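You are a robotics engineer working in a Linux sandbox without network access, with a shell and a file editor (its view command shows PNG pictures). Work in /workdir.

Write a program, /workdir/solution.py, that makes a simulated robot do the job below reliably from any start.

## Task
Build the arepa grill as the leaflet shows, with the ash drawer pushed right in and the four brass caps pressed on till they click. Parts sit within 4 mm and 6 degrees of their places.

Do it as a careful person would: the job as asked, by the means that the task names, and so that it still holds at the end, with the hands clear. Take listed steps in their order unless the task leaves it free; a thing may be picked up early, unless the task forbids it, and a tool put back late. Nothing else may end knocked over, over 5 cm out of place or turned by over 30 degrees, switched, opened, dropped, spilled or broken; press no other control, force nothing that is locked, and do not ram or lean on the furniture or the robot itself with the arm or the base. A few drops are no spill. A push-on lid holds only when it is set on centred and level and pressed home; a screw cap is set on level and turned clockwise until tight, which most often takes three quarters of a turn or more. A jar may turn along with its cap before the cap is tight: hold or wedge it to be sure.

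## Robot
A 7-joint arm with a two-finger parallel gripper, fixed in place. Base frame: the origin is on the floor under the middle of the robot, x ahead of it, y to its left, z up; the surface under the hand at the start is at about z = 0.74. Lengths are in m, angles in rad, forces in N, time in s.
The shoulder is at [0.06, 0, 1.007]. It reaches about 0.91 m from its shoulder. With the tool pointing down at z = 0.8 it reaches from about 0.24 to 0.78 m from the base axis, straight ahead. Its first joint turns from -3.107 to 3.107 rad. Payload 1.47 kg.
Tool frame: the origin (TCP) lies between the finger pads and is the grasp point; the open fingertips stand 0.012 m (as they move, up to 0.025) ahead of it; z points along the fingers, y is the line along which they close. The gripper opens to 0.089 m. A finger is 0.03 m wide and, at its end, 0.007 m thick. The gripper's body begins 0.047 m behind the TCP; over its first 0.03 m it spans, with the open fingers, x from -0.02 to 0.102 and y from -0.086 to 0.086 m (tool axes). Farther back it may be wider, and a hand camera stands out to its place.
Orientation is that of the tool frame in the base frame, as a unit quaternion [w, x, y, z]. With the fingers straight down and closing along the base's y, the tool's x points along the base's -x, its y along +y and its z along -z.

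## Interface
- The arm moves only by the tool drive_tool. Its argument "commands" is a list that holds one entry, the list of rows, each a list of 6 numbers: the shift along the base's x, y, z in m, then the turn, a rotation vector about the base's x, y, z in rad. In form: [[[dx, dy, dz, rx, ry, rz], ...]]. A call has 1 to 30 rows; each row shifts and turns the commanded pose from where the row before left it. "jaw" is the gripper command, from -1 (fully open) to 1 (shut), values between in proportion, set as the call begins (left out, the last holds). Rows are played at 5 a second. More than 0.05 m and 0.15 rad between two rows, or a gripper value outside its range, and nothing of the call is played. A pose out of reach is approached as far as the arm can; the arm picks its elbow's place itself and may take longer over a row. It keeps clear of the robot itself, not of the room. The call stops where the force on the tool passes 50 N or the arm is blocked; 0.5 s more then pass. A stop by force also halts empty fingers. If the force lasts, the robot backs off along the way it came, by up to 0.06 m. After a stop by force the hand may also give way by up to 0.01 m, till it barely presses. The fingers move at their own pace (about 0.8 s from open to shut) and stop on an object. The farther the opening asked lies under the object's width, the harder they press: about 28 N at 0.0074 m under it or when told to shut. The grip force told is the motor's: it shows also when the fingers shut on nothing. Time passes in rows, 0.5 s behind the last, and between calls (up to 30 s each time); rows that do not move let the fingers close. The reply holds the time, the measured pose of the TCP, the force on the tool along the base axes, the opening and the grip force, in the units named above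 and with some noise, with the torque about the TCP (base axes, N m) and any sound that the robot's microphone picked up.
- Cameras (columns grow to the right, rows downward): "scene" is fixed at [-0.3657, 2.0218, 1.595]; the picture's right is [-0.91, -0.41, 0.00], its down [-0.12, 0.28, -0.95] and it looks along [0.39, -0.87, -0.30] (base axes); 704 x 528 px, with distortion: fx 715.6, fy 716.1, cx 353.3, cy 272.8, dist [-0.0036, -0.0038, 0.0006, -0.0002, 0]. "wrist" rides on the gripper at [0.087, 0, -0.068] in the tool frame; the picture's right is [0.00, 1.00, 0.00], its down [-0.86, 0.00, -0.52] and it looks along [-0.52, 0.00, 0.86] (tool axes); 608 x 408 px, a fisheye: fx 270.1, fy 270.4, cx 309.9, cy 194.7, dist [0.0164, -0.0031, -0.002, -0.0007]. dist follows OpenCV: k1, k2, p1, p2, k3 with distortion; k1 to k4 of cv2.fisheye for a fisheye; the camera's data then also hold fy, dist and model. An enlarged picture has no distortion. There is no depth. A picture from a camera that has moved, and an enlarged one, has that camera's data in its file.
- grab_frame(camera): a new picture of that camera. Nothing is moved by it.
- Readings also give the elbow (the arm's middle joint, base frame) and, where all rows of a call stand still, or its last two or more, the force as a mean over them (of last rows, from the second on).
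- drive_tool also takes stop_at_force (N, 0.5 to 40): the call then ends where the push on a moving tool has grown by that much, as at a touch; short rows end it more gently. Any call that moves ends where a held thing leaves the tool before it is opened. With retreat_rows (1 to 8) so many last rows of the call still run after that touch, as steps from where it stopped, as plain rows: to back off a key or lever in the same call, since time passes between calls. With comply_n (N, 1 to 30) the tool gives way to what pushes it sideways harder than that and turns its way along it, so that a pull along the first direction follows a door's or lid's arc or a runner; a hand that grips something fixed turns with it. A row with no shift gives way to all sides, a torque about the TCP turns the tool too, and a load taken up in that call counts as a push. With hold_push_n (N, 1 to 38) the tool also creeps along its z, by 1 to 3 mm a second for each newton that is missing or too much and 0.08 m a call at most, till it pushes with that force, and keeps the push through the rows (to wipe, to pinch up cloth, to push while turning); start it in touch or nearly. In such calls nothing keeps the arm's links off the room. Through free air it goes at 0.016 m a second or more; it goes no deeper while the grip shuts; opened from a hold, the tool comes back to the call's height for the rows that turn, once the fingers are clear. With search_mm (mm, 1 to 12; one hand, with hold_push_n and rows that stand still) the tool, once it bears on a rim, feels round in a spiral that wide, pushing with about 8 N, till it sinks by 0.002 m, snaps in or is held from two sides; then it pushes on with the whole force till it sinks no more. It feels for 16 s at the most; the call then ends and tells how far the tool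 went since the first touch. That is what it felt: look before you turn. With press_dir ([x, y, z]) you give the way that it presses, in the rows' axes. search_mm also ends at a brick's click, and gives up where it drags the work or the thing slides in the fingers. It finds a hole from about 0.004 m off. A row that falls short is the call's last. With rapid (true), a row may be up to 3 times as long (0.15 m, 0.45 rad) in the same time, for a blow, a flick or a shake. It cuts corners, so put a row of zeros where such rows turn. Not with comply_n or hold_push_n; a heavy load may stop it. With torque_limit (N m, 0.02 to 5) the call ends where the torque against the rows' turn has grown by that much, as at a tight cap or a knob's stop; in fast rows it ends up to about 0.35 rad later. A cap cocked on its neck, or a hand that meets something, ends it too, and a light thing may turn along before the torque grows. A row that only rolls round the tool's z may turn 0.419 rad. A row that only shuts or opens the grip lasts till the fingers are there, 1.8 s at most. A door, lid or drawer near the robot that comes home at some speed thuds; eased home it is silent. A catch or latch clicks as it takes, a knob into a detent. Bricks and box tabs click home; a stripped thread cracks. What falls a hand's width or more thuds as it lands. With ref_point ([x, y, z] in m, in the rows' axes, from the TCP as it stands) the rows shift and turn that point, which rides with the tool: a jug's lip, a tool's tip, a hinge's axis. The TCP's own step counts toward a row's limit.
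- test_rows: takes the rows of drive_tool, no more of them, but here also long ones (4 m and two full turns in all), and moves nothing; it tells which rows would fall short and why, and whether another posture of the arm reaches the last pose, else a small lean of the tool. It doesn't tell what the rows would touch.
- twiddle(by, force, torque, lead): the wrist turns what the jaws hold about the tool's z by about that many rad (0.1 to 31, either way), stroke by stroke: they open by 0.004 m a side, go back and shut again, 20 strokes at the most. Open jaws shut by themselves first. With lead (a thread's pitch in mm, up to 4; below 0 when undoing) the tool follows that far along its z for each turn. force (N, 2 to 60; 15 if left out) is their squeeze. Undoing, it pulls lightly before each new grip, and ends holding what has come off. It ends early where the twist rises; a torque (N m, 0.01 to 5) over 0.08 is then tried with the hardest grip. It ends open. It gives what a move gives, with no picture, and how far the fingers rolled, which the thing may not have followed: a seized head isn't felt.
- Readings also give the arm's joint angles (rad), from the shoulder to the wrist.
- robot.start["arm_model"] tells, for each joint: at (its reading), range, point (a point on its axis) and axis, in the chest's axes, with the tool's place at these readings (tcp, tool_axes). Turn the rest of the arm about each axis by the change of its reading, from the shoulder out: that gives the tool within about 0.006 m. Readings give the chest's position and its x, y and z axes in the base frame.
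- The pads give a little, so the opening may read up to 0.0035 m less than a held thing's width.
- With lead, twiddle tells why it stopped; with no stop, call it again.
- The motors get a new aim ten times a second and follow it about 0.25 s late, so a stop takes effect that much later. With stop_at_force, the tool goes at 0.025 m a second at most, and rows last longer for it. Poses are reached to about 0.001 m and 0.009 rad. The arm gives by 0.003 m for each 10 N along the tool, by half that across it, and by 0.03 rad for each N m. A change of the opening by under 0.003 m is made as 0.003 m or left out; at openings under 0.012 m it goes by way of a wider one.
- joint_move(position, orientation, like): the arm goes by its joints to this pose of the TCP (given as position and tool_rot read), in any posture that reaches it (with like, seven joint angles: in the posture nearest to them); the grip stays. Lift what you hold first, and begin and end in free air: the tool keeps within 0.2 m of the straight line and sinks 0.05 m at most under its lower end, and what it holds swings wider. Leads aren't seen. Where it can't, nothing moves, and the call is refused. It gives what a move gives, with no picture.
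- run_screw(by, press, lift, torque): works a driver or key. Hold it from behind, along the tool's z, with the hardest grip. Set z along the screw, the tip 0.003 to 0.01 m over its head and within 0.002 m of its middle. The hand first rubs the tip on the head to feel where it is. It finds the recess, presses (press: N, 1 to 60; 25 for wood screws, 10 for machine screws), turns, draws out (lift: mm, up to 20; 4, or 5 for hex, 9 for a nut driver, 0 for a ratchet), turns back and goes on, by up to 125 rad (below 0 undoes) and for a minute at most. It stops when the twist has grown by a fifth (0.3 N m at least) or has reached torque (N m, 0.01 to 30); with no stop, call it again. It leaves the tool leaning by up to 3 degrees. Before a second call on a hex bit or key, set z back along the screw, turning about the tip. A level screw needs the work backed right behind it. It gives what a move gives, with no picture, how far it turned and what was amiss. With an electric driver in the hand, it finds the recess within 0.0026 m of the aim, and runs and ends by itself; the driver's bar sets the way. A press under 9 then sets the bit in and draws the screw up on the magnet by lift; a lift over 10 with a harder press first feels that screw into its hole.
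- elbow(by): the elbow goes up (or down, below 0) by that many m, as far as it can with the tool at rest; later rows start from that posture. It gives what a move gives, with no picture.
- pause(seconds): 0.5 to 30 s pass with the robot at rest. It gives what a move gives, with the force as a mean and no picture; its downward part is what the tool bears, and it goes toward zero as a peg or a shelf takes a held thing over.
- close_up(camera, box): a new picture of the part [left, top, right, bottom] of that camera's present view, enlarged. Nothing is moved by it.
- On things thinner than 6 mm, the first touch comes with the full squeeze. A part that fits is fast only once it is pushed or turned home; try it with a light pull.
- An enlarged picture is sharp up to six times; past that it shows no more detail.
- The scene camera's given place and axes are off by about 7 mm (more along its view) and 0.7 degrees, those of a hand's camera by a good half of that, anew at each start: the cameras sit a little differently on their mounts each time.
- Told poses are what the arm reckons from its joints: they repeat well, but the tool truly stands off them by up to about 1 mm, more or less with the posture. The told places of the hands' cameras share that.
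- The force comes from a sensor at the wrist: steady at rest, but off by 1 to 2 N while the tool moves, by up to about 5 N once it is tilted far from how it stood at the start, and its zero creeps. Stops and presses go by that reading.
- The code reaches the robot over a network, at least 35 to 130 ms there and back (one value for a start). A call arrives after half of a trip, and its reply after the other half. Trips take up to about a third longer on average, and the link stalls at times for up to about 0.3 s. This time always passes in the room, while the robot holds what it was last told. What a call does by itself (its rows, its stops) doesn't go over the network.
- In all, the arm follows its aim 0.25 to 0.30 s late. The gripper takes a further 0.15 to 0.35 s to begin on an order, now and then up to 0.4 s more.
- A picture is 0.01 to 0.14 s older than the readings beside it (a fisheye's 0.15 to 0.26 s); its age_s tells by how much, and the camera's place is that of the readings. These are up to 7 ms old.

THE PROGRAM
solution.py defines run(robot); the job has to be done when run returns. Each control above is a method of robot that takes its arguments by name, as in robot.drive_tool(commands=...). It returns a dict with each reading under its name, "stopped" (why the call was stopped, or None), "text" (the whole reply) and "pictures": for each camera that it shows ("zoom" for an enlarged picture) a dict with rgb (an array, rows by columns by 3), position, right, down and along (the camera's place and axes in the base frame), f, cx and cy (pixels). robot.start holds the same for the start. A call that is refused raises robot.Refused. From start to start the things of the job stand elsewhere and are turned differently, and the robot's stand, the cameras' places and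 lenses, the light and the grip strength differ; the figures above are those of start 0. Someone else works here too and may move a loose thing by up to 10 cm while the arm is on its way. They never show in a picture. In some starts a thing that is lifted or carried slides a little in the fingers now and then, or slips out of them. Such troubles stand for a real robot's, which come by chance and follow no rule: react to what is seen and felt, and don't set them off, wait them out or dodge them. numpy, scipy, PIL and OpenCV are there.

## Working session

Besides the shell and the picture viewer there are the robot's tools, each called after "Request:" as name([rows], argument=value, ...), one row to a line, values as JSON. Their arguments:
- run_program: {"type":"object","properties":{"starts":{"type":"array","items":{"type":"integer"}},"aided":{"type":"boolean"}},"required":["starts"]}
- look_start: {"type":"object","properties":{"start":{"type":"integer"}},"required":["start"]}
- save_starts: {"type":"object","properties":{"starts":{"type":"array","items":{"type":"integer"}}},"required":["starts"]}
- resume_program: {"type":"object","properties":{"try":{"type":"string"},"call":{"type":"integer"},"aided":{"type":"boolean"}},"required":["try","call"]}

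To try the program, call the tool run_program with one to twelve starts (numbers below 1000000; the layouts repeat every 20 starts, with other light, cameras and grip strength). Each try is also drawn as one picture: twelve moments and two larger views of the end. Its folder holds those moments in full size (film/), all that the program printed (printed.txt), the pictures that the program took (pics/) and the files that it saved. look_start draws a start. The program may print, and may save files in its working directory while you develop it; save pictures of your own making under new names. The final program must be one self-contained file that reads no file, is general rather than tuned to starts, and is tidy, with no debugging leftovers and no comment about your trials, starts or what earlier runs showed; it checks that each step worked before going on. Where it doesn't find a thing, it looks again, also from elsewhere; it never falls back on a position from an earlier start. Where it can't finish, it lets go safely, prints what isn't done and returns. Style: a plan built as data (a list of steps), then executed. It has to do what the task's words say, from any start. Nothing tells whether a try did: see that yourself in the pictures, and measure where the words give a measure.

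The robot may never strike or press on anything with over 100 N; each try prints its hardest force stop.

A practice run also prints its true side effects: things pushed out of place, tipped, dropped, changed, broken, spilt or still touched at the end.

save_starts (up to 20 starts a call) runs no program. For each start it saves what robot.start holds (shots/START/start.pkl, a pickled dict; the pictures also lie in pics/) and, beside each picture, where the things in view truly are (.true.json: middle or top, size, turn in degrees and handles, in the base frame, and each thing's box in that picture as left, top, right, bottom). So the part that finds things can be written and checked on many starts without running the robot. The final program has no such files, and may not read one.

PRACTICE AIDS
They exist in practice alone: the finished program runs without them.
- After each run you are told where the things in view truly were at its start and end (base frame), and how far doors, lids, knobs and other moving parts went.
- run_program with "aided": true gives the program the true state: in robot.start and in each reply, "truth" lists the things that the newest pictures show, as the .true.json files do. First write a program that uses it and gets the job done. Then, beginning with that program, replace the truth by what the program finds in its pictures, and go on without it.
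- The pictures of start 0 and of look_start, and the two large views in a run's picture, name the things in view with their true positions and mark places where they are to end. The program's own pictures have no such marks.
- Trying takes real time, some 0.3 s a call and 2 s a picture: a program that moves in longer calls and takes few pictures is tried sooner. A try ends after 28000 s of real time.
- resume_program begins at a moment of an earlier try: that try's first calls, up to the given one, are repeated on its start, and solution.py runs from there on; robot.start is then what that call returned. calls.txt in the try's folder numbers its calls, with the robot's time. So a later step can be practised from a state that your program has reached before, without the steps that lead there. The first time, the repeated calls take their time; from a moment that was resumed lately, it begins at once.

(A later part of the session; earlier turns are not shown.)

```bash
cd /workdir && cat src/10_geom.py src/20_models.py
```

```text
"""Builds the arepa grill.

The hand camera surveys the bench, and solid models of the kit's parts are fitted to the edges in
its pictures. The steps of the leaflet are listed in PLAN; each is carried out, checked by sight or
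by feel, and tried again where the check fails. Poses are 4 x 4 matrices, lengths are in metres,
except in the parts' models, which are written in millimetres.
"""
import itertools
from collections import Counter, namedtuple
from contextlib import suppress
from functools import lru_cache

import cv2
import numpy as np
from scipy import ndimage, optimize, sparse
from scipy.sparse import csgraph
from scipy.spatial import ConvexHull, cKDTree
from scipy.spatial.transform import Rotation

MM = 0.001
DEG = np.pi / 180


# ---------------------------------------------------------------------------------------- poses

def shift(x=0.0, y=0.0, z=0.0):
    pose = np.eye(4)
    pose[:3, 3] = x, y, z
    return pose


def turn(x=0.0, y=0.0, z=0.0):
    pose = np.eye(4)
    pose[:3, :3] = cv2.Rodrigues(np.array([x, y, z], float))[0]
    return pose


def twist(six):
    return shift(*six[:3]) @ turn(*six[3:6])


def flat(x, y, z, yaw):
    return shift(x, y, z) @ turn(z=yaw)


def inv(pose):
    return np.linalg.inv(pose)


def apply(pose, points):
    return np.asarray(points, float) @ pose[:3, :3].T + pose[:3, 3]


def wrap(angle, period=2 * np.pi):
    return (angle + period / 2) % period - period / 2


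def yaw_of(pose):
    return np.arctan2(pose[1, 0], pose[0, 0])


def tilt_of(pose):
    return np.arccos(np.clip(pose[2, 2], -1, 1))


def unit(vectors):
    return vectors / np.maximum(np.linalg.norm(vectors, axis=-1, keepdims=True), 1e-12)


def step_between(start, end):
    """The shift and the turn, along the base's axes, that lead from one pose to another."""
    spin = Rotation.from_matrix(end[:3, :3] @ start[:3, :3].T).as_rotvec()
    return np.r_[end[:3, 3] - start[:3, 3], spin]


def stepped(pose, step):
    moved = turn(*step[3:]) @ pose
    moved[:3, 3] = pose[:3, 3] + step[:3]
    return moved


def apart(one, other):
    """The distance and the angle between two poses."""
    step = step_between(one, other)
    return np.linalg.norm(step[:3]), np.linalg.norm(step[3:])


# --------------------------------------------------------------------------------------- solids

def box(x, y, z):
    """The corners of a box; each side is a (from, to) pair or a half width."""
    spans = [(-side, side) if np.isscalar(side) else side for side in (x, y, z)]
    return np.array(list(itertools.product(*spans)), float)


def lathe(*rings, sides=24):
    """The corners of a solid that is round about z; each ring is (radius, height)."""
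    angles = np.arange(sides) * 2 * np.pi / sides
    return np.array([(r * np.cos(a), r * np.sin(a), z) for r, z in rings for a in angles])


def mirrored(solids, axes):
    for axis in axes:
        solids = solids + [s * np.where(np.arange(3) == "xyz".index(axis), -1, 1) for s in solids]
    return solids


class Shape:
    """A union of convex solids, each given by its corners in millimetres. The edges of the fillers are
    too regular or too shiny to go by in a picture; they only hide what lies behind them."""

    def __init__(self, solids, fillers=()):
        self.solids, self.traced = [solid * MM for solid in (*solids, *fillers)], len(solids)
        self.corners = np.vstack(self.solids)
        planes, edges, sides, creases, plain, self.first_plane = [], [], [], [], [], []
        first_corner = 0
        for number, solid in enumerate(self.solids):
            hull = ConvexHull(solid)
            same = np.abs(hull.equations[:, None] - hull.equations[None]).max(axis=2) < 1e-6
            kept, face = np.unique(same.argmax(axis=1), return_inverse=True)
            for i, k in itertools.product(range(len(face)), range(3)):
                j = hull.neighbors[i, k]
                if i < j and face[i] != face[j]:
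                    edges.append(first_corner + np.delete(hull.simplices[i], k))
                    sides.append((len(planes) + face[i], len(planes) + face[j]))
                    creases.append(hull.equations[i, :3] @ hull.equations[j, :3] < 0.9)
                    plain.append(number < self.traced)
            self.first_plane.append(len(planes))
            planes.extend(hull.equations[kept])
            first_corner += len(solid)
        self.planes, self.edges, self.sides, self.creases, self.plain = map(np.array, (planes, edges, sides, creases, plain))
        self.middle = (self.corners.min(axis=0) + self.corners.max(axis=0)) / 2
        self.radius = np.linalg.norm(self.corners - self.middle, axis=1).max()

    def beside(self, points, margin):
        """Which points lie within a margin of the shape's bounding box."""
        return (np.abs(points - self.middle) < np.ptp(self.corners, axis=0) / 2 + margin).all(axis=1)

    def distance(self, points):
        """About how far each point lies outside the shape; below zero inside it."""
        heights = points @ self.planes[:, :3].T + self.planes[:, 3]
        return np.maximum.reduceat(heights, self.first_plane, axis=1).min(axis=1)

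    @lru_cache(maxsize=64)
    def skin(self, spacing):
        """Points spread over the shape's surface."""
        points = []
        for solid in self.solids:
            for a, b, c in solid[ConvexHull(solid).simplices]:
                n = int(max(np.linalg.norm([b - a, c - b, a - c], axis=1)) / spacing) + 1
                points += [(i * a + j * b + (n - i - j) * c) / n for i in range(n + 1) for j in range(n + 1 - i)]
        points = np.array(points)
        return points[np.unique(np.floor(points / spacing), axis=0, return_index=True)[1]]

    def cast(self, eye, rays):
        """How far each unit ray from the eye runs to the shape, and the normal that it meets."""
        depth, normal = np.full(len(rays), np.inf), np.zeros((len(rays), 3))
        near = np.flatnonzero(np.linalg.norm(np.cross(rays, self.middle - eye), axis=1) < self.radius)
        if len(near):
            slope = rays[near] @ self.planes[:, :3].T
            slope[np.abs(slope) < 1e-12] = 1e-12
            run = -(self.planes[:, :3] @ eye + self.planes[:, 3]) / slope
            inward = np.where(slope < 0, run, -np.inf)
            enter = np.maximum.reduceat(inward, self.first_plane, axis=1)
            leave = np.minimum.reduceat(np.where(slope > 0, run, np.inf), self.first_plane, axis=1)
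            depth[near] = np.where((enter < leave) & (enter > 0), enter, np.inf).min(axis=1)
            normal[near] = self.planes[(inward == depth[near, None]).argmax(axis=1), :3]
        return depth, normal

    def edge_samples(self, eye, spacing, fillers):
        """Places along the outlines and creases that face the eye: edge numbers and fractions."""
        facing = (self.planes[:, :3] @ eye + self.planes[:, 3] > 0)[self.sides]
        chosen = np.flatnonzero(((facing[:, 0] != facing[:, 1]) | (facing.all(axis=1) & self.creases)) & (self.plain | fillers))
        ends = self.corners[self.edges[chosen]]
        counts = np.round(np.linalg.norm(ends[:, 1] - ends[:, 0], axis=1) / spacing + 0.25).astype(int)
        fractions = [(np.arange(n) + 0.5) / max(n, 1) for n in counts]
        return np.repeat(chosen, counts), np.concatenate(fractions)

# ------------------------------------------------------------------- the kit, in millimetres

SOCKET_X, SOCKET_Y, SOCKET_TOP, PLATE_TOP, STOP_Y, RAIL_X = 105, 70, 34, 12, 65.5, 79.4
TENON, POST_TOP, PEG_TOP = 20, 115, 123
PANEL_TOP, NOTCH_FLOOR, LEDGE_TOP = 94, 84, 32
NOTCHES, CRADLES = [30 * k - 75 for k in range(6)], [28 * k - 70 for k in range(6)]
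KNOB_Y, DRAWER_FRONT, DRAWER_BACK, DRAWER_RIM = -68, -45, 79, 16.9
CAP_TOP = 18
RACK_SOCKETS, POST_ROW, RACK_SLOTS = -124, (-81, -27, 27, 81), (-27.5, 26, 79.5, 129.5)


def base_solids():
    wall = np.vstack([box(11, (7, 11), (PLATE_TOP, 32.5)), box(11, (8.4, 11), (32.5, SOCKET_TOP))])
    socket = [apply(flat(SOCKET_X, SOCKET_Y, 0, k * 90 * DEG), wall) for k in range(4)]
    rail = np.vstack([box((RAIL_X - 3.6, RAIL_X + 3.6), (-70, 62), (PLATE_TOP, 20)), box((82, 83), (-87, -70), (PLATE_TOP, 20))])
    stop = box(60, (STOP_Y - 2.5, STOP_Y + 2.5), (PLATE_TOP, 22))
    return [box(124.8, 89.7, (8, PLATE_TOP)), stop, *mirrored([rail], "x"), *mirrored(socket, "xy")]


def post_solids():
    rib = np.vstack([box((2, 11), (2, 11), (TENON, 110)), box((4.2, 11), (4.2, 11), (110, POST_TOP))])
    peg = lathe((4, POST_TOP), (4, PEG_TOP - 1), (3, PEG_TOP), sides=16)
    return [*mirrored([rib], "xy"), box(4, 4, (TENON, POST_TOP)), box(6.7, 6.7, (0, TENON)), peg]


def sheet_solid(half_length, top):
    return np.vstack([box(half_length - 3, 1.5, (0, 3)), box(half_length, 1.5, (3, top))])


def side_solids():
    feet = np.r_[-99.5, np.add.outer(NOTCHES, [-5.5, 5.5]).ravel(), 99.5].reshape(-1, 2)
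    tops = np.r_[-99.5, np.add.outer(NOTCHES, [-7.2, 7.2]).ravel(), 99.5].reshape(-1, 2)
    teeth = [np.vstack([box(tuple(foot), 1.5, (NOTCH_FLOOR, 91.5)), box(tuple(top), 1.5, (91.5, PANEL_TOP))])
             for foot, top in zip(feet, tops)]
    return [sheet_solid(99.5, NOTCH_FLOOR), *teeth]


def drawer_solids():
    length, wall = (DRAWER_FRONT, DRAWER_BACK), (3, DRAWER_RIM)
    walls = [box(74.8, (DRAWER_FRONT + 0.2, DRAWER_FRONT + 2.8), wall), box(74.8, (DRAWER_BACK - 2.8, DRAWER_BACK - 0.2), wall),
             *mirrored([box((72.2, 74.8), (DRAWER_FRONT + 0.2, DRAWER_BACK - 0.2), wall)], "x")]
    knob = np.vstack([box(15 - x, 11 - y, 8.7 - z) for x, y, z in ((0, 3, 3), (3, 0, 3), (3, 3, 0), (1.2, 1.2, 1.2))])
    return [*walls, box(75, length, (0, 3)), knob + (0, KNOB_Y, 10.3), box(4, (-58, DRAWER_FRONT), (7, 13))]


def grate_solids():
    frame = [*mirrored([box((99, 101.8), 56, (0, 20.5))], "x"), *mirrored([box(101.8, (53, 56), (0, 20.5))], "y")]
    return [*frame, box(5.8, 53, (37.5, 43)), *mirrored([box(5.8, (50, 53), (0, 40))], "y")]


def bar_solids():
    rod = lathe((4.2, -79.9), (5.03, -79.1), (5.03, 79.1), (4.2, 79.9))
    collar = lathe((5, 73.3), (7.5, 75.4), (7.5, 77.2), sides=16)
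    return [solid[:, [0, 2, 1]] for solid in (rod, *mirrored([collar], "z"))]


def holder_solids():
    spans = np.r_[-84, np.add.outer(CRADLES, [-5.8, 5.8]).ravel(), 84].reshape(-1, 2)
    return [box(87.5, 67.5, (0, 10)), *mirrored([box(tuple(span), (39.8, 49.6), (10, 26)) for span in spans], "y")]


def rack_fittings():
    sockets = [apply(flat(RACK_SOCKETS, y, 0, k * 90 * DEG), box(14, (8.3, 14), (10, 32.5))) for y in POST_ROW for k in range(4)]
    slots = [block + (x, 5.5, 0) for x, middle in zip(RACK_SLOTS, (45.5, 45.5, 70.5, 70.5))
             for block in mirrored([box((2, 8.5), (middle - 11, middle + 11), (10, 27))], "xy")]
    return sockets + slots


def cap_solids():
    dome = [(19.33 * np.sin(a), 19.33 * np.cos(a) - 1.33) for a in np.linspace(46.4, 6, 4) * DEG]
    return [lathe((14, 0), *dome, sides=20), lathe((4.2, -0.1), (4.2, 1), sides=8)]


SHAPES = {
    "base": Shape(base_solids()),
    "post": Shape(post_solids()),
    "side panel": Shape(side_solids()),
    "end panel": Shape([sheet_solid(64.5, PANEL_TOP), box(40, 9.3, (LEDGE_TOP - 3, LEDGE_TOP))]),
    "drawer": Shape(drawer_solids()),
    "grate": Shape(grate_solids(), [box((14 * k - 3.1, 14 * k + 3.1), 56, (0, 2.5)) for k in range(-6, 7)]),
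    "bar": Shape(bar_solids()),
    "cap": Shape(cap_solids()),
    "rack": Shape([box(154, 115, (0, 10))], rack_fittings()),
    "holder": Shape(holder_solids()),
}


def part_pose(x, y, z, yaw=0):
    return flat(x * MM, y * MM, z * MM, yaw * DEG)


# Where the parts stand in the rack and lie in the bar holder when the kit is unpacked.
PACKED = {
    "rack": [*(("post", part_pose(RACK_SOCKETS, y, 12)) for y in POST_ROW),
             *((name, part_pose(x, 6, 10, 90)) for name, x in zip(["end panel"] * 2 + ["side panel"] * 2, RACK_SLOTS))],
    "holder": [("bar", part_pose(x, 0, 25)) for x in CRADLES],
}

# The turns, in degrees, after which a thing has about the same outline.
LOOKALIKES = {"base": [0, 180], "rack": [0, 180], "holder": [0, 90]}

FINGER_REACH = ([0, 8, 31, 45, 67, 89], [24.5, 25, 25, 23.5, 19.5, 12])


def fingertip(opening):
    """How far the fingertips stand ahead of the TCP."""
    return np.interp(opening / MM, *FINGER_REACH) * MM


@lru_cache(maxsize=None)
def finger_shape(opening):
    """The fingers and the front of the gripper's body, in the tool's axes."""
    inner, tip = opening / MM / 2 - 0.3, fingertip(opening) / MM + 0.5
    pad = box(15.5, (inner, inner + 7.6), (tip - 42, tip))
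    back = box(9.5, (inner + 6, inner + 14), (tip - 50, tip - 13))
    links = np.vstack([box(16, (inner + 4, inner + 19), (tip - 54, tip - 42)), box(17, (10, 54 + 0.7 * inner), (-55, -44))])
    return Shape(mirrored([pad, back, links], "y") + [box(21, 55, (-77, -47))])


@lru_cache(maxsize=None)
def hand_points(opening):
    """Points on the surface of the hand, and how much room each one needs, in the tool's axes."""
    rear = Shape([np.vstack([box(21, 55, (-77, -47)), lathe((40, -135))]), lathe((46, -230), (40, -135)),
                  box((-58, -36), 17, (-122, -80)), box((72, 106), 15, (-94, -56))])
    points = np.vstack([finger_shape(opening).skin(4 * MM), rear.skin(8 * MM)])
    return points, np.interp(points[:, 2], [-45 * MM, -15 * MM], [5 * MM, 0])


def loaded_shape(name, load):
    """A thing's shape, with the (name, pose) parts that it carries."""
    solids, fillers = [], []
    for part, pose in [(name, np.eye(4)), *load]:
        traced = 0 if part == "bar" != name else SHAPES[part].traced
        placed = [apply(pose, solid) / MM for solid in SHAPES[part].solids]
        solids, fillers = solids + placed[:traced], fillers + placed[traced:]
    return Shape(solids, fillers)
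```

```bash
cd /workdir && cat src/30_vision.py src/37_search.py
```

```text
# ------------------------------------------------------------------------------------- pictures

class View:
    """One picture, with its lens, its told place, and the (shape, pose) pairs of the hand in it."""

    def __init__(self, picture, hand_shapes, mount_error):
        self.rgb = np.asarray(picture["rgb"])
        self.focal = np.array([picture["f"], picture.get("fy", picture["f"])])
        self.centre = np.array([picture["cx"], picture["cy"]])
        self.fisheye = np.array(picture["dist"]) if picture.get("model") == "fisheye" else None
        self.told = shift(*picture["position"])
        axes = np.column_stack([picture["right"], picture["down"], picture["along"]])
        self.told[:3, :3] = Rotation.from_matrix(axes).as_matrix()
        self.pose = self.told @ mount_error
        self.hand = hand_shapes
        smooth = cv2.GaussianBlur(self.rgb.astype(np.float32), (0, 0), 0.7)
        self.slopes = [cv2.Sobel(smooth, -1, *order, scale=1 / 8) for order in ((1, 0), (0, 1))]

    def lens(self, points):
        """The pixels of points that are given in the camera's axes."""
        if self.fisheye is None:
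            return points[..., :2] / np.maximum(points[..., 2:], 1e-4) * self.focal + self.centre
        across = np.maximum(np.hypot(points[..., 0], points[..., 1]), 1e-12)
        angle = np.arctan2(across, points[..., 2])
        bent = angle * np.polyval(np.r_[self.fisheye[::-1], 1], np.minimum(angle, 1.4) ** 2)
        return points[..., :2] * (bent / across)[..., None] * self.focal + self.centre

    def project(self, points):
        return self.lens(apply(inv(self.pose), points))

    def shows(self, pixels, margin=4):
        size = np.array(self.rgb.shape[1::-1])
        inside = ((pixels > margin) & (pixels < size - 1 - margin)).all(axis=-1)
        if self.fisheye is not None:
            inside &= np.linalg.norm(pixels - self.centre, axis=-1) < 0.47 * size[0]
        return inside

    def first_hits(self, rays, things):
        """Depth and normal where rays from the camera meet the hand or the (shape, pose) things."""
        depth, normal = np.full(len(rays), np.inf), np.zeros((len(rays), 3))
        for shape, pose in [*things, *self.hand]:
            far, facing = shape.cast(apply(inv(pose), self.pose[:3, 3]), rays @ pose[:3, :3])
            nearer = far < depth
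            depth[nearer], normal[nearer] = far[nearer], facing[nearer] @ pose[:3, :3].T
        return depth, normal


def sample(image, pixels):
    """The image's values at an array of pixel places."""
    grid = pixels.reshape(len(pixels), -1, 2).astype(np.float32)
    values = cv2.remap(image, grid, None, cv2.INTER_LINEAR, borderMode=cv2.BORDER_REPLICATE)
    return values.reshape(pixels.shape[:-1] + image.shape[2:])


class Trace:
    """The edges of a posed shape that a view should show, and the picture's edges beside them."""

    PITCH = 9

    def __init__(self, view, shape, pose, others, fillers=False):
        self.view = view
        eye = view.pose[:3, 3]
        pixel = np.linalg.norm(apply(pose, shape.middle) - eye) / view.focal[0]
        edge, fraction = shape.edge_samples(apply(inv(pose), eye), self.PITCH * pixel, fillers)
        ends = shape.corners[shape.edges[edge]]
        along = unit(ends[:, 1] - ends[:, 0]) @ pose[:3, :3].T
        local = ends[:, 0] + (ends[:, 1] - ends[:, 0]) * fraction[:, None]
        points = apply(pose, local)
        pixels = view.project(points)
        aside = np.cross(along, unit(points - eye))
        kept = np.flatnonzero(view.shows(pixels) & (np.linalg.norm(aside, axis=1) > 0.25))
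        sight = points[kept] - eye
        distance = np.linalg.norm(sight, axis=1)
        (left, left_face), (right, right_face) = (
            view.first_hits(unit(sight + side * unit(aside[kept])), [(shape, pose), *others])
            for side in (-0.02 * MM, 0.02 * MM))
        unhidden = np.minimum(left, right) > distance - 0.5 * MM
        stands_out = np.maximum(left, right) > distance + 0.7 * MM
        kept = kept[unhidden & (stands_out | ((left_face * right_face).sum(axis=1) < 0.9))]
        self.edge, self.fraction = edge[kept], fraction[kept]
        self.local, self.along, self.pixels = local[kept], along[kept], pixels[kept]
        self.tangent = unit(view.project(points[kept] + 0.1 * MM * along[kept]) - self.pixels)
        self.normal = self.tangent[:, ::-1] * [1, -1]

    def offsets(self, camera_from_shape):
        """How far each sample moves across its edge, in pixels, with the shape posed otherwise."""
        return ((self.view.lens(apply(camera_from_shape, self.local)) - self.pixels) * self.normal).sum(axis=1)

    def scan(self, reach):
        """For each sample and each offset up to reach: how surely, and just where, an edge runs."""
        across = np.arange(-reach, reach + 1)
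        grid = (self.pixels[:, None, None] + across[:, None, None] * self.normal[:, None, None]
                + np.linspace(-4.5, 4.5, 7)[:, None] * self.tangent[:, None, None])
        slope_x, slope_y = (sample(slope, grid) for slope in self.view.slopes)
        cos, sin = self.normal.T.astype(np.float32)[:, :, None, None, None]
        power = ((cos * slope_x + sin * slope_y).mean(axis=2) ** 2).sum(axis=2)
        clutter = ((cos * slope_y - sin * slope_x) ** 2).mean(axis=2).sum(axis=2)
        clutter = ndimage.uniform_filter1d(clutter, 3, axis=1)
        size = np.sqrt(power)
        before, after = np.roll(size, 1, axis=1), np.roll(size, -1, axis=1)
        peak = (size > before) & (size >= after)
        peak[:, [0, -1]] = False
        sure = peak * power / (power + 2 * clutter + 0.3)
        sure *= size / (ndimage.maximum_filter1d(size, 7, axis=1) + 1e-6)
        place = across + peak * 0.5 * (after - before) / np.maximum(2 * size - before - after, 1e-6)
        return sure ** 2, place


Fit = namedtuple("Fit", "pose support samples")


def best_apart(places, merit, gap, count, pool):
    """The numbers of the best tries, without those whose place is within a gap of a better one's."""
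    order = np.argsort(-merit)[:pool]
    places, left, chosen = places[order], np.ones(len(order), bool), []
    while left.any() and len(chosen) < count:
        chosen.append(left.argmax())
        left &= np.linalg.norm(places - places[chosen[-1]], axis=1) > gap
    return order[chosen]


def align(traces, placings, spread, search=True):
    """Finds the numbers that lay the traces on the pictures' edges.

    placings(numbers) gives each trace's shape in its camera's axes, and spread tells how far each
    number is expected to be off zero. Returns the numbers and, for each sample, how well an edge
    bears it out.
    """
    free = np.flatnonzero(spread)
    basis = np.diag(spread)[free]

    def offsets(scaled):
        return np.concatenate([t.offsets(p) for t, p in zip(traces, placings(scaled @ basis))])

    rates = np.column_stack([offsets(0.01 * row) / 0.01 for row in np.eye(len(free))])
    swing = np.percentile(np.linalg.norm(rates, axis=1), 90)
    reach = int(np.clip(2.2 * swing + 4, 6, 70)) if search else 5
    sure, place = (np.vstack(part) for part in zip(*(t.scan(reach) for t in traces)))
    rows = np.arange(len(sure))
    best = np.zeros(len(free))
    if search:
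        rng = np.random.default_rng(0)
        few = rows[::len(rows) // 500 + 1]
        seeds, width, in_pixels = best[None], 1.0, np.linalg.qr(rates, mode="r").T / np.sqrt(len(rates))
        while True:
            blur = max(1.0, width * swing / (9 if len(free) <= 3 else 5))
            bell = -np.arange(-3 * int(blur), 3 * int(blur) + 1) ** 2 / (2 * blur ** 2)
            field = np.exp(ndimage.grey_dilation(np.log(sure[few] + 1e-6), structure=bell[None]))
            field[:, [0, -1]] = 0
            tries = np.vstack([seeds, rng.choice(seeds, 2000) + width * rng.standard_normal((2000, len(free)))])
            columns = np.clip(np.rint(tries @ rates[few].T).astype(int) + reach, 0, 2 * reach)
            merit = field[np.arange(len(few)), columns].mean(axis=1) * np.exp(-0.01 * (tries ** 2).sum(axis=1))
            seeds = tries[best_apart(tries @ in_pixels, merit, blur, 20, 600)]
            if width * swing < 1.5:
                break
            width *= 0.45
        best = seeds[0]
    for blur in (1.5, 1.2, 1.0, 0.8, 0.7, 0.7):
        miss = place - offsets(best)[:, None]
        pull = sure * np.exp(-miss ** 2 / (2 * blur ** 2))
        nearest = pull.argmax(axis=1)
        weight = pull[rows, nearest]
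        stiffness = (rates.T * weight) @ rates + np.eye(len(free))
        best = best + np.linalg.solve(stiffness, rates.T @ (weight * miss[rows, nearest]) - best)
    borne = (sure * (np.abs(place - offsets(best)[:, None]) < 1.5)).max(axis=1)
    return best @ basis, np.minimum(borne / 0.4, 1)


def fit(shape, pose, views, spread, others=(), pivot=None, search=True):
    """Moves a shape, from the given pose, onto its edges in the views.

    spread gives the expected shifts and turns along the axes of pivot, a frame within the shape.
    """
    pivot = np.eye(4) if pivot is None else pivot
    borne = np.zeros(0)
    for scale in (1.0, 0.25, 0.0) if search else (0.0,):
        traces = [t for t in (Trace(view, shape, pose, others) for view in views) if len(t.local)]
        if sum(len(t.local) for t in traces) < 8:
            return Fit(pose, 0.0, 0)

        def moved(numbers):
            return pose @ pivot @ twist(numbers) @ inv(pivot)

        numbers, borne = align(traces, lambda n: [inv(t.view.pose) @ moved(n) for t in traces],
                               np.asarray(spread) * (scale or 0.25), search=scale > 0)
        pose = moved(numbers)
    return Fit(pose, borne.mean(), len(borne))


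def fit_mount(views, shape, pose):
    """How the camera truly sits on the hand, from views of one flat-lying thing from several sides.

    Returns the mount's error, the thing's pose, and how well the poorest view bears them out.
    """
    spread = np.r_[4 * MM, 4 * MM, 5 * MM, np.full(3, 0.4 * DEG), 8 * MM, 8 * MM, 1.5 * DEG]
    loose = np.r_[12 * MM, 12 * MM, 5 * MM, 0.4 * DEG, 0.4 * DEG, 2 * DEG]
    marks = [view.project(apply(fit(shape, pose, [view], loose).pose, shape.corners)) for view in views]
    error = np.eye(4)

    def corrected(numbers):
        return error @ twist(numbers), pose @ flat(*numbers[6:8], 0, numbers[8])

    def placings(numbers):
        mount, place = corrected(numbers)
        return [inv(view.told @ mount) @ place for view in views]

    def misses(scaled):
        pixels = [view.lens(apply(placing, shape.corners)) for view, placing in zip(views, placings(scaled * spread))]
        return np.r_[0.3 * scaled, np.ravel(pixels) - np.ravel(marks)]

    error, pose = corrected(optimize.least_squares(misses, np.zeros(9), loss="soft_l1").x * spread)
    for _ in range(2):
        for view in views:
            view.pose = view.told @ error
        traces = [Trace(view, shape, pose, ()) for view in views]
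        numbers, borne = align(traces, placings, 0.2 * spread)
        error, pose = corrected(numbers)
    shares = np.split(borne, np.cumsum([len(trace.local) for trace in traces])[:-1])
    return error, pose, min(share.mean() for share in shares)

# ----------------------------------------------------------------------- parts that have fallen

def resting(name, x=0, y=0):
    """A part's pose, turned by so many degrees, with its middle over the origin and its lowest point on it."""
    shape, pose = SHAPES[name], turn(x * DEG, y * DEG)
    return shift(*-apply(pose, shape.middle)[:2], -apply(pose, shape.corners)[:, 2].min()) @ pose


# The ways in which each part comes to lie on level ground, the handiest first.
RESTS = {name: [resting(name, *angles) for angles in turns] for name, turns in {
    "post": [(0, 90)], "side panel": [(90, 0)], "end panel": [(90, 0)], "drawer": [(0, 0)], "grate": [(0, 0)],
    "bar": [(0, 0)], "cap": [(0, 0), (0, 90), (0, 180)]}.items()}


def level_axes(shape, pose):
    """A frame within a posed shape: at its middle, with the base frame's axes."""
    return inv(pose) @ shift(*apply(pose, shape.middle))


class Overhead(View):
    """A view of the bench, redrawn as if the camera had looked straight down, with the edges and the brass
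    in it that belong neither to the bench's paint nor to a known thing."""

    SIZE, SLANTS = 600, 12

    def __init__(self, view, scene, known):
        half, focal, eye = self.SIZE / 2, view.focal[0], view.pose[:3, 3]
        places = np.dstack([*(np.mgrid[:self.SIZE, :self.SIZE][::-1] - half) / focal, np.ones((self.SIZE, self.SIZE))])
        places = eye + places * [1, -1, -1] * (eye[2] - scene.height)
        pixels = view.project(places)
        super().__init__(dict(rgb=sample(view.rgb, pixels), f=focal, cx=half, cy=half, position=eye,
                              right=[1, 0, 0], down=[0, -1, 0], along=[0, 0, -1]), [], np.eye(4))
        self.seen = view.shows(pixels) & ~grown(hidden_by(self, view.hand), 2 * CELL) & (values_at(scene.to_clutter, places) > 0)
        colours = cv2.GaussianBlur(self.rgb.astype(np.float32), (0, 0), 1)
        redness, known_caps = tint(colours, 0, 1), hidden_by(self, [thing for thing in known if thing[0] is SHAPES["cap"]])
        brass = (tint(colours, 1, 2) - 0.8 * redness > 0.55) & (np.abs(redness - 0.25) < 0.35)
        self.brass = cv2.GaussianBlur((brass & self.seen & ~grown(known_caps, 2 * CELL)).astype(np.float32), (0, 0), 5)
        painted = shrunk(grown(redness < 0.42 * np.percentile(redness[self.seen], 10), CELL), 5 * CELL)
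        slope = (self.slopes[0] + 1j * self.slopes[1]) / (colours.mean(axis=2, keepdims=True) + 25)
        slope = np.sqrt(ndimage.gaussian_filter((slope ** 2).mean(axis=2), 0.8))
        lines = cv2.Canny(*(np.rint(1000 * part).astype(np.int16) for part in (slope.real, slope.imag)), 20, 35, L2gradient=True)
        rows, columns = np.nonzero(self.seen & ~painted & (lines > 0))
        slant = np.angle(slope[rows, columns]) + np.pi / 2
        marks = [np.zeros((1, 4))]
        for thing in known:
            trace = Trace(self, *thing, [other for other in known if other is not thing], fillers=True)
            marks += [self.marks(trace.pixels + run * trace.tangent, np.angle(trace.tangent @ [1, 1j])) for run in range(-4, 5, 2)]
        new = cKDTree(np.vstack(marks)).query(self.marks(np.column_stack([columns, rows]), slant))[0] > 2.5
        self.gaps = []
        for number in range(self.SLANTS):
            alike = new & (np.abs(wrap(slant - number * np.pi / self.SLANTS, np.pi)) < 14 * DEG)
            empty = np.ones((self.SIZE, self.SIZE), np.uint8)
            empty[rows[alike], columns[alike]] = 0
            self.gaps.append(np.minimum(cv2.distanceTransform(empty, cv2.DIST_L2, 5), 99))
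        self.blur = self.field = None

    @staticmethod
    def marks(pixels, slants):
        return np.column_stack([pixels, 2.5 * np.cos(2 * slants), 2.5 * np.sin(2 * slants)])

    def cells(self, x, y, z):
        return tuple(np.clip(self.focal[0] * part / z + self.SIZE / 2 + 0.5, 0, self.SIZE - 1).astype(int) for part in (y, -x))

    def brass_at(self, points):
        return self.brass[self.cells(*(points - self.pose[:3, 3]).T)]

    def edges_at(self, points, along, blur):
        """How much nearer than is usual thereabouts an edge runs to each point, in that point's direction."""
        if blur != self.blur:
            near = [np.exp(-gap ** 2 / (2 * blur ** 2)) for gap in self.gaps]
            self.blur, self.field = blur, np.array([(some - cv2.blur(some, (31, 31))) * self.seen for some in near])
        x, y, z = points - self.pose[:3, 3, None, None].astype(np.float32)
        slant = np.arctan2(along[1] * z - along[2] * y, along[2] * x - along[0] * z)
        return self.field[(np.rint(slant * self.SLANTS / np.pi).astype(int) % self.SLANTS, *self.cells(x, y, z))]


class Hunt:
    """A search for a part that lies more or less in one of its RESTS. A try is the place of the part's
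    middle, two tilts and a yaw."""

    def __init__(self, name, rest, overheads, scene):
        shape, view = SHAPES[name], overheads[0]
        self.name, self.overheads, self.scene, self.rng = name, overheads, scene, np.random.default_rng(0)
        self.centred = shift(*-apply(rest, shape.middle)) @ rest
        trace = Trace(view, shape, shift(*view.pose[:3, 3] - [0, 0, 6 * shape.radius]) @ self.centred, [])
        few = self.rng.permutation(len(trace.local))[:60]
        self.outline, self.along = apply(self.centred, trace.local[few]), trace.along[few]
        skin = apply(self.centred, shape.skin(shape.radius / 5))
        self.underside = skin[np.argsort(skin[:, 2] + 3 * MM * self.rng.random(len(skin)))[:40]]
        self.lowest = scene.height - skin[:, 2].min()
        size = np.ptp(self.outline, axis=0)[:2] / 2
        self.one_side = self.outline[:, size.argmin()] > 0
        self.free = np.r_[1, 1, 1, size[::-1] > 20 * MM, name != "cap" or abs(rest[2, 2]) < 0.5]
        self.scale = np.r_[1, 1, 1.5, 1.5 / np.maximum(size[::-1], 20 * MM), 1 / np.hypot(*size)] * MM

    @staticmethod
    def placed(tries, points, shifted=True):
        turned = Rotation.from_euler("xyz", tries[:, 3:]).as_matrix() @ points.T + shifted * tries[:, :3, None]
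        return np.moveaxis(turned.astype(np.float32), 1, 0)

    def strewn(self, around, radius, ground, count=5000):
        """Tries round a place, most of them resting on the ground, which is a grid of heights."""
        rng, tries = self.rng, np.zeros((count, 6))
        tries[:, :2] = around + radius * rng.uniform(-1, 1, (count, 2)) * rng.random((count, 1)) ** 0.3
        tries[:, 3:5] = rng.laplace(0, 9 * DEG, (count, 2)) * (rng.random((count, 1)) < 0.7) * self.free[3:5]
        tries[:, 5] = rng.uniform(-np.pi, np.pi, count) * self.free[5]
        points = np.moveaxis(self.placed(tries, self.underside), 0, -1)
        above = (values_at(ground, points) - points[..., 2]).max(axis=1) - self.lowest
        tries[:, 2] = self.lowest + above * np.minimum(5 * rng.random(count), 1)
        return tries

    def merits(self, tries, blur):
        points, along = self.placed(tries, self.outline), self.placed(tries, self.along, shifted=False)
        values = np.mean([view.edges_at(points, along, blur) for view in self.overheads], axis=0)
        one, other = values[:, self.one_side].mean(axis=1), values[:, ~self.one_side].mean(axis=1)
        merits = (one + other) / 2 - np.abs(one - other) / 4
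        if self.name == "cap":
            merits = (merits + np.mean([view.brass_at(tries[:, :3]) for view in self.overheads], axis=0)) / 2
        return merits * (values_at(self.scene.to_edge, tries) > -10 * MM) * (tries[:, 2] > self.lowest - 2 * MM)

    def best(self, around, radius, ground):
        """The likeliest poses, as (merit, pose) pairs."""
        batches = [self.strewn(around, radius, ground) for _ in range(30)]
        for blur in np.repeat((4, 3, 2.5) if self.name == "bar" else (4, 2.5, 1.5, 1.2), 3):
            merits = np.concatenate([self.merits(batch, blur) for batch in batches])
            tries = np.vstack(batches)
            chosen = best_apart(tries / self.scale, merits, 14, int(15 * blur + 10), 4000)
            seeds, size = tries[chosen], (50, len(chosen), 6)
            steps = [self.rng.standard_normal(size) * self.rng.choice([0, 0.6, 1.5], size) for _ in range(4)]
            batches = [seeds, *(np.vstack(seeds + blur * self.free * self.scale * step) for step in steps)]
        return [(merit, flat(*seed[:3], seed[5]) @ turn(y=seed[4]) @ turn(x=seed[3]) @ self.centred)
                for merit, seed in zip(merits[chosen], seeds)]


Find = namedtuple("Find", "merit support pose fitter")


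class Finder:
    """Looks for a part that has gone astray, among the known things of a scene."""

    def __init__(self, scene, part):
        self.scene, self.name, self.shape = scene, part.name, part.shape
        self.known, self.ground = scene.solids(without=[part]), scene.relief([part]) + scene.height

    def judged(self, pose, views, spread, pivot, doubt=0.0):
        """A fit's support and pose. One in which the part would float, or sink into something, counts for less."""
        pose, support, _ = fit(self.shape, pose, views, spread, self.known, pivot)
        gap = abs(self.scene.gaps(apply(pose, self.shape.skin(3 * MM)), self.known).min())
        return support - doubt - np.interp(gap, [2 * MM, 6 * MM], [0, 0.15]), pose

    def fit_in_place(self, pose, views):
        return self.judged(pose, views, np.repeat([0.8 * MM, 0.4 * DEG], 3), shift(*self.shape.middle))

    def fit_fallen(self, pose, views):
        """The part lying level on the ground, unless it plainly fits better otherwise."""
        shape, spans = self.shape, np.var(self.shape.corners, axis=0)
        turns = np.minimum(2.5 * MM / np.sqrt(spans.sum() - spans), 9 * DEG) * [1, self.name != "bar", self.name != "cap"]
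        _, pose = free = self.judged(pose, views, np.r_[np.full(3, 3.5 * MM), turns], shift(*shape.middle), doubt=0.08)
        askew = min((pose @ inv(rest) for rest in RESTS[self.name]), key=tilt_of)
        height = np.percentile(values_at(self.ground, apply(pose, shape.skin(shape.radius / 5))), 70)
        if tilt_of(askew) > 20 * DEG or abs(height - askew[2, 3]) > 25 * MM:
            return free
        level = flat(*apply(pose, shape.middle)[:2], height, yaw_of(askew)) @ inv(askew) @ pose
        level = self.judged(level, views, [3 * MM, 3 * MM, 0.5 * MM, 0, 0, 2 * DEG], level_axes(shape, level))
        return max(level, free, key=lambda pair: pair[0])

    def likeliest(self, views, around, guesses):
        """The likely finds at the likeliest place in views from three sides, be it round a place or at a guessed pose."""
        overheads = [Overhead(view, self.scene, self.known) for view in views]
        hints = [(0.35, pose, fitter) for pose in guesses for fitter in (self.fit_in_place, self.fit_fallen)]
        for rest in RESTS[self.name]:
            hints += [(*pair, self.fit_fallen) for pair in Hunt(self.name, rest, overheads, self.scene).best(around, 0.17, self.ground)[:8]]
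        finds = sorted((Find(merit, *fitter(pose, views), fitter) for merit, pose, fitter in hints), key=lambda f: -f.merit - f.support)
        middles = np.array([apply(find.pose, self.shape.middle) for find in finds])
        if finds[0].merit + finds[0].support < 0.65:
            return []
        return [find for find, middle in zip(finds, middles) if np.linalg.norm(middle - middles[0]) < 30 * MM]
```

```bash
cd /workdir && cat /tmp/k.py; echo ------; cat dev/spy.py; echo -----; cat dev/h4.py; echo ----; cat mk.sh dev/p.sh dev/j.py; ls runs | tail -30
```

```text
exec(open('/workdir/dev/tools.py').read())
import re
print(np.ptp([pickle.load(open(f'shots/{s}/start.pkl','rb'))['chest position'] for s in range(20)],axis=0))
def posture(tools):
    axis, place = tools[..., :3, 2], tools[..., :3, 3] - SHOULDER
    forearm = unit(place * [1, 1, 0])
    for _ in range(6):
        aside = unit(forearm - (forearm * axis).sum(-1, keepdims=True) * axis)
        wrist = place - 0.247 * axis - 0.076 * aside
        span = np.linalg.norm(wrist, axis=-1, keepdims=True)
        pitch = np.arcsin(wrist[..., 2:] / span) - np.arccos(np.clip((span ** 2 + 0.0347) / (0.7024 * span), -1, 1)) - 12.7 * DEG
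        forearm = np.cos(pitch) * unit(wrist * [1, 1, 0]) + np.sin(pitch) * [0, 0, 1]
    return span[...,0], np.arccos((forearm*axis).sum(-1))*np.sign((forearm*aside).sum(-1)), np.arctan2(-(aside*tools[...,:3,1]).sum(-1),(aside*tools[...,:3,0]).sum(-1))
R=[];dur=[]
for d in sorted(glob.glob('runs/017_*')):
    t=open(d+'/texts.txt').read(); steps=[(int(m[2]),m[1]) for m in re.finditer(r'^== (.*?)(?: \d of \d)? c(\d+)',open(d+'/printed.txt').read(),flags=re.M)]; last=0
    for b in re.split(r'^--',t,flags=re.M)[1:]:
        n=int(b.split()[0]); j=re.search(r'joint angles: (.*)',b)
        if not j: continue
        c=float(re.search(r'clock: (.*)',b)[1])
        if b.split()[1]=='joint_move': dur.append(c-last)
        last=c
        T=shift(*eval(re.search(r'position: (.*)',b)[1])); T[:3,:3]=Rotation.from_quat(np.roll(eval(re.search(r'tool_rot: (.*)',b)[1]),-1)).as_matrix()
        s,be,ro=posture(T); R.append((d[-2:],n,[x for k,x in steps if k<n][-1],np.degrees(eval(j[1])),s,be/DEG,ro/DEG,stretch(T),wrist_roll(T)/DEG))
print('joint_move n',len(dur),'dur',np.percentile(dur,[10,50,90]))
J=np.array([r[3] for r in R]); X=np.array([r[4:] for r in R]); ok=np.abs(J[:,2])<8
print('n',len(J),ok.sum(),'j3 pct',np.percentile(np.abs(J[:,2]),[25,50,75,90,97]))
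for nm,e in (('j6',X[:,1]-J[:,5]),('j7',wrap(X[:,2]-J[:,6],360)),('old j7',wrap(X[:,4]-J[:,6],360)),('span-stretch',(X[:,0]-X[:,3])*1e3)): print(nm,np.percentile(e[ok],[0,5,50,95,100]).round(1),np.percentile(e,[0,5,50,95,100]).round(1))
for st in dict.fromkeys(r[2] for r in R):
    m=np.array([r[2]==st for r in R]); print(f'{st:28s} |j3|',np.percentile(np.abs(J[m,2]),[50,90,100]).round(),'j6',np.percentile(J[m,5],[0,3,50]).round(),'bend',np.percentile(X[m,1],[0,3]).round(),'j4',J[m,3].max().round(),'j1',np.abs(J[m,0]).max().round(),'j7',np.abs(J[m,6]).max().round(),'span',X[m,0].min().round(3),X[m,0].max().round(3))
------

# ---- development only: logging
import pickle as _pk, time as _time
_T0=_time.time()
_S={'n':0,'robot':None,'fits':[],'calls':0,'clock':0,'truth':None}
def _f(a,k=1000,d=1): return '['+' '.join(f'{x*k:.{d}f}' for x in a)+']'
_read0=Arm.read
def _read(self,reply):
    _read0(self,reply); _S['clock']=reply.get('clock',0)
    extra={k:v for k,v in reply.items() if 'sound' in k or 'heard' in k}
    if reply.get('stopped') or extra or 'out of reach' in reply['text']:
        print(f"    c{_S['calls']} t{_S['clock']:.0f} at {_f(reply['position'])} F{_f(self.force,1)} w{self.opening*1000:.1f} {'touch' if 'as much as was asked' in (reply.get('stopped') or '') else reply.get('stopped')} {extra or ''}",'OUT OF REACH' if 'out of reach' in reply['text'] else '')
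    new={k for k in set(reply)-_S.setdefault('keys',set(reply)) if not k.startswith(('stopped in','mean','joints all'))}
    if new: print('    new keys',{k:reply[k] for k in new if k!='pictures'}); _S['keys']|=new
Arm.read=_read
class _Robot:
    def __init__(s,r): s._r=r; s.start=r.start; s.Refused=r.Refused
    def __getattr__(s,n):
        f=getattr(s._r,n)
        def g(**k):
            _S['calls']+=1; r=f(**k)
            if 'truth' in r: _S['truth']=r['truth']
            for w in ('click','thud','crack','heard','sound'):
                if w in r['text'].lower(): print(f"    c{_S['calls']} SOUND",[l for l in r['text'].splitlines() if w in l.lower()]); break
            open('texts.txt','a').write(f"--{_S['calls']} {n} { {a:b for a,b in k.items() if a!='commands'} }\n{r['text']}\n")
            return r
        return g
_sight0=Builder.sight
def _sight(self,thing,view,spread,pivot=None,**k):
    before=thing.pose; rs=[]
    global fit
    f0=fit
    def f1(*a,**kk):
        r=f0(*a,**kk); rs.append(r); return r
    fit=f1
    try: ok=_sight0(self,thing,view,spread,pivot,**k)
    finally: fit=f0
    r=min(rs,key=lambda r:np.abs(r.pose-thing.pose).sum()) if ok else max(rs,key=lambda r:r.support)
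    P=np.eye(4) if pivot is None else pivot
    d=step_between(np.eye(4),inv(before@P)@r.pose@P); _S['n']+=1
    tr=''
    if _S['truth']:
        c=apply(r.pose,thing.shape.middle); key={'side panel':'notched','end panel':'ledged'}.get(thing.name,thing.name)
        ts=[t for t in _S['truth'] if key in t['name']]
        if ts:
            t=min(ts,key=lambda t:np.linalg.norm(c-t['centre'])); tr=f" vs truth {_f(c-t['centre'])} yaw {wrap(yaw_of(r.pose)/DEG-t['yaw'],90):.1f} tilt {t['tilt']}"
            if thing is self.held: tr+=f" slid {_f(self.arm.pose[:3,:3].T@(t['centre']-apply(self.arm.pose@inv(self.held_by.pose),thing.shape.middle)))}"
    print(f"  s{_S['n']} c{_S['calls']} {thing.name}{' (held)' if thing is self.held else ''} sup {'>'.join('%.2f'%x.support for x in rs)}/{r.samples}{'' if ok else ' UNSEEN'} d{_f(d[:3])}{_f(d[3:],1/DEG)}{tr}")
    _pk.dump(dict(name=thing.name,rgb=cv2.imencode('.jpg',view.rgb,[1,97])[1],focal=view.focal,centre=view.centre,fisheye=view.fisheye,pose=view.pose,told=view.told,tool=self.arm.pose,opening=self.arm.opening,
        before=before,after=r.pose,spread=spread,pivot=pivot,group=[(t.name,inv(thing.pose)@t.pose) for t in self.scene.group(thing)],
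        others=[(t.name,t.pose) for t in self.scene.things if t not in self.scene.group(thing)]),open(f"s{_S['n']:03d}.pkl",'wb'))
    return ok
Builder.sight=_sight
def _wrap(cls,name,show):
    f=getattr(cls,name)
    def g(self,*a,**k):
        show(self,*a); return f(self,*a,**k)
    setattr(cls,name,g)
_wrap(Builder,'take',lambda s,p,g:print(f"  take {p.name} {_f(p.pose[:3,3])} cost {g.cost:.1f} lean {tilt_of(g.pose@turn(x=np.pi))/DEG:.0f} w {g.width*1e3:.0f} stretch {stretch(p.pose@g.pose):.3f} roll {wrist_roll(p.pose@g.pose)/DEG:.0f}"))
_wrap(Builder,'drag',lambda s,k,r:print(f"  drag {k} {len(r)} from {_f(r[0][:2,3])} {yaw_of(r[0])/DEG:.0f} to {_f(r[-1][:2,3])} {yaw_of(r[-1])/DEG:.0f}"))
_wrap(Builder,'let_go',lambda s,*a:print(f"  let go at {_f((inv(s.base.pose)@s.held.pose)[:3,3])} F{_f(s.arm.force,1)} w{s.arm.opening*1000:.1f}"))
_push0=Builder.push
def _push(self,c,w,r,f,done):
    def d(s): print(f"  push short {s*1000:.1f} F{_f(self.arm.force,1)} {self.arm.sounds}"); return done(s)
    return _push0(self,c,w,r,f,d)
Builder.push=_push
_wrap(Builder,'place_base',lambda s:print(f"  height {s.scene.height:.4f} mount {_f(s.arm.mount_error[:3,3])}"))
def _dump(b,**more):
    T=b.scene.things
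    _pk.dump(dict(height=b.scene.height,err=b.arm.mount_error,things=[(t.name,t.pose,None if t.carrier is None else 'arm' if t.carrier is b.arm else T.index(t.carrier)) for t in T],
        fitted=[T.index(t) for t in b.fitted],step=_S['step'],edge=b.scene.to_edge.astype(np.float16),clutter=b.scene.to_clutter.astype(np.float16),
        held=b.held and (T.index(b.held),tuple(b.held_by),b.taken_from,b.seat),part=b.part in T and T.index(b.part),**more),open(f"state_{_S['calls']:04d}.pkl",'wb'))
def _keep(b,v):
    return dict(rgb=cv2.imencode('.jpg',v.rgb,[1,97])[1],focal=v.focal,centre=v.centre,fisheye=v.fisheye,pose=v.pose,told=v.told,tool=b.arm.pose,opening=b.arm.opening,truth=_S['truth'])
_hunt0=Builder.hunt
def _hunt(b,part,guesses=()):
    _dump(b); T=b.scene.things; P=part.pose; call=_S['calls']; print(f"  HUNT {part.name} c{call} t{_S['clock']:.0f} from {_f(part.middle(),d=0)}")
    things=[(t.name,t.pose,T.index(t.carrier) if t.carrier in T else None) for t in T if t is not part]; vs=[]; log=[]
    f0,f2,v0=Finder.fit_fallen,Finder.fit_in_place,b.arm.view
    def logged(f,k):
        def g(self,*a):
            r=f(self,*a); log.append((len(vs),Fit(r[1],r[0],k))); return r
        return g
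    def v1(p):
        v=v0(p); vs.append(_keep(b,v)); return v
    Finder.fit_fallen,Finder.fit_in_place,b.arm.view=logged(f0,''),logged(f2,'*'),v1; found=None
    try: _hunt0(b,part,guesses); found=part.pose
    finally:
        Finder.fit_fallen,Finder.fit_in_place=f0,f2; del b.arm.view; true=None
        for n in sorted({n for n,_ in log}):
            rs=sorted((r for m,r in log if m==n),key=lambda r:-r.support); rs=[r for i,r in enumerate(rs) if all(apart(r.pose,q.pose)[0]>.006 or r.pose[:3,2]@q.pose[:3,2]<.9 for q in rs[:i])][:3]
            print(f"    views {n}:",' | '.join(f"{r.support:.2f}{r.samples} {_f(apply(r.pose,part.shape.middle)-[0,0,b.scene.height],d=0)} t{tilt_of(r.pose)/DEG:.0f}" for r in rs))
        key={'side panel':'notched','end panel':'ledged'}.get(part.name,part.name); ts=[t for v in vs for t in v['truth'] or [] if key in t['name']]
        if ts and found is not None:
            true=min(ts[::-1],key=lambda t:np.linalg.norm(part.middle()-t['centre'])); print(f"    vs truth {_f(part.middle()-true['centre'])} tilt {true['tilt']}")
        _pk.dump(dict(views=vs[:12],name=part.name,pose=P,true=true,found=found,guesses=list(guesses),height=b.scene.height,things=things,edge=b.scene.to_edge.astype(np.float16),clutter=b.scene.to_clutter.astype(np.float16)),open(f'fall{call:04d}.pkl','wb'))
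Builder.hunt=_hunt
_wrap(Builder,'shift_part',lambda s,p,m:print(f"  shift {p.name} tilt {tilt_of(p.pose)/DEG:.0f} to {_f(m.spot[:3,3],d=0)} tilt {tilt_of(m.spot)/DEG:.0f} drop {(m.release-m.spot)[2,3]*1e3:.0f} lean {180-tilt_of(p.pose@m.grip.pose)/DEG:.0f}>{180-tilt_of(m.release@m.grip.pose)/DEG:.0f} cpu{_time.process_time():.0f}"))
def _titled(step):
    def g(b,*a):
        print(f"== {step.title} c{_S['calls']} t{_S['clock']:.0f} cpu{_time.process_time():.0f} real{_time.time()-_T0:.0f} rss{__import__('resource').getrusage(0).ru_maxrss>>10}")
        _S['step']=_TITLES.index(step.title); _dump(b)
        return getattr(b,step.action.__name__)(*a)
    return step._replace(action=g)
_TITLES=[s.title for s in PLAN]
_el0=Arm.lift_elbow
_rd1=Arm.read
def _rd(self,r): _rd1(self,r); _S['J']=np.array(r['joint angles'])
Arm.read=_rd
def _el(self):
    c,t,J=_S['calls'],_S['clock'],_S['J']; _el0(self)
    if _S['calls']>c: print(f"  elbow c{c} {_S['clock']-t:.1f}s {_f(J,1/DEG,0)} > {_f(_S['J'],1/DEG,0)}")
Arm.lift_elbow=_el
_wrap(Builder,'unfold',lambda s:print(f"  unfold c{_S['calls']}"))
PLAN=[_titled(s) for s in PLAN]
_run0=run
def run(robot):
    _run0(_Robot(robot)); print(" "*2600+f"END c{_S['calls']} t{_S['clock']:.0f} cpu{_time.process_time():.0f} real{_time.time()-_T0:.0f} rss{__import__('resource').getrusage(0).ru_maxrss>>10}")
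-----

# ---- harness: lets go of parts on the way; the real recovery follows
_H={'done':set(),'rng':None}
_ODDS={'post':.55,'drawer':.7,'cap':.65,'bar':.12,'grate':.35}
_travel0=Builder.travel
def _travel(b,goal,opening=None):
    part=b.held; arm=b.arm
    if _H['rng'] is None: _H['rng']=np.random.default_rng(int(arm.robot.start['pictures']['wrist']['rgb'].astype(np.int64).sum()))
    rng=_H['rng']
    if part and id(part) not in _H['done']:
        _H['done'].add(id(part))
        if rng.random()<_ODDS.get(part.name,0):
            arm.lift_elbow(); rows=arm.rows_through([*b.crossing(goal),goal],.9); k=int(rng.uniform(0,1)*len(rows))
            if k>2: arm.drive(rows[:k-2])
            arm.drive(rows[max(k-2,0):k+1]+[STILL]*3,jaw=1-2*(b.held_by.width+.005)/FULL_OPENING); arm.aim=arm.pose
            print(f"  HARNESS drop {part.name} row {k}/{len(rows)} at {_f(part.middle()-[0,0,b.scene.height],d=0)}")
            arm.grip(0); raise Trouble('harness drop')
    return _travel0(b,goal,opening)
Builder.travel=_travel
----
#!/bin/sh
# ./mk.sh -> dev build with logging; ./mk.sh final -> clean build
cd /workdir; if [ "$1" = final ]; then cat src/*.py > solution.py; else cat src/*.py dev/spy.py $1 > solution.py; fi; python -m py_compile solution.py
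#!/bin/sh
# dev/p.sh RUN_START 'from pattern' nlines
f=/workdir/runs/$1*/printed.txt; n=$(grep -n -m1 "$2" $f | cut -d: -f1); tail -n +$n $f | grep -v SOUND | head -${3:-30} | sed 's/  */ /g; s/ cpu[0-9]* real.*//' | cut -c1-${4:-170}
# python dev/j.py RUN_START from to -> joints per call
import sys,re,glob,numpy as np
t=open(glob.glob(f'/workdir/runs/{sys.argv[1]}*/texts.txt')[0]).read()
for b in re.split(r'^--',t,flags=re.M)[1:]:
    n=int(b.split()[0]); j=re.search(r'joint angles: (.*)',b)
    if int(sys.argv[2])<=n<=int(sys.argv[3]) and j and b.split()[1] not in('grab_frame','close_up'):
        o=re.search(r'out of reach.*',b)
        print(n,b.split()[1][:6],re.search(r'position: (.*)',b)[1],np.degrees(eval(j[1])).round().astype(int).tolist(),re.search(r'elbow: (.*)',b)[1],o[0][44:150] if o else '')
015_start32
015_start33
015_start34
015_start35
015_start36
015_start38
016_start40
016_start41
016_start42
016_start43
016_start44
016_start46
016_start47
016_start50
016_start53
016_start54
016_start56
016_start58
017_start60
017_start61
017_start63
017_start65
017_start66
017_start69
017_start71
017_start73
017_start74
017_start75
017_start78
017_start79
```

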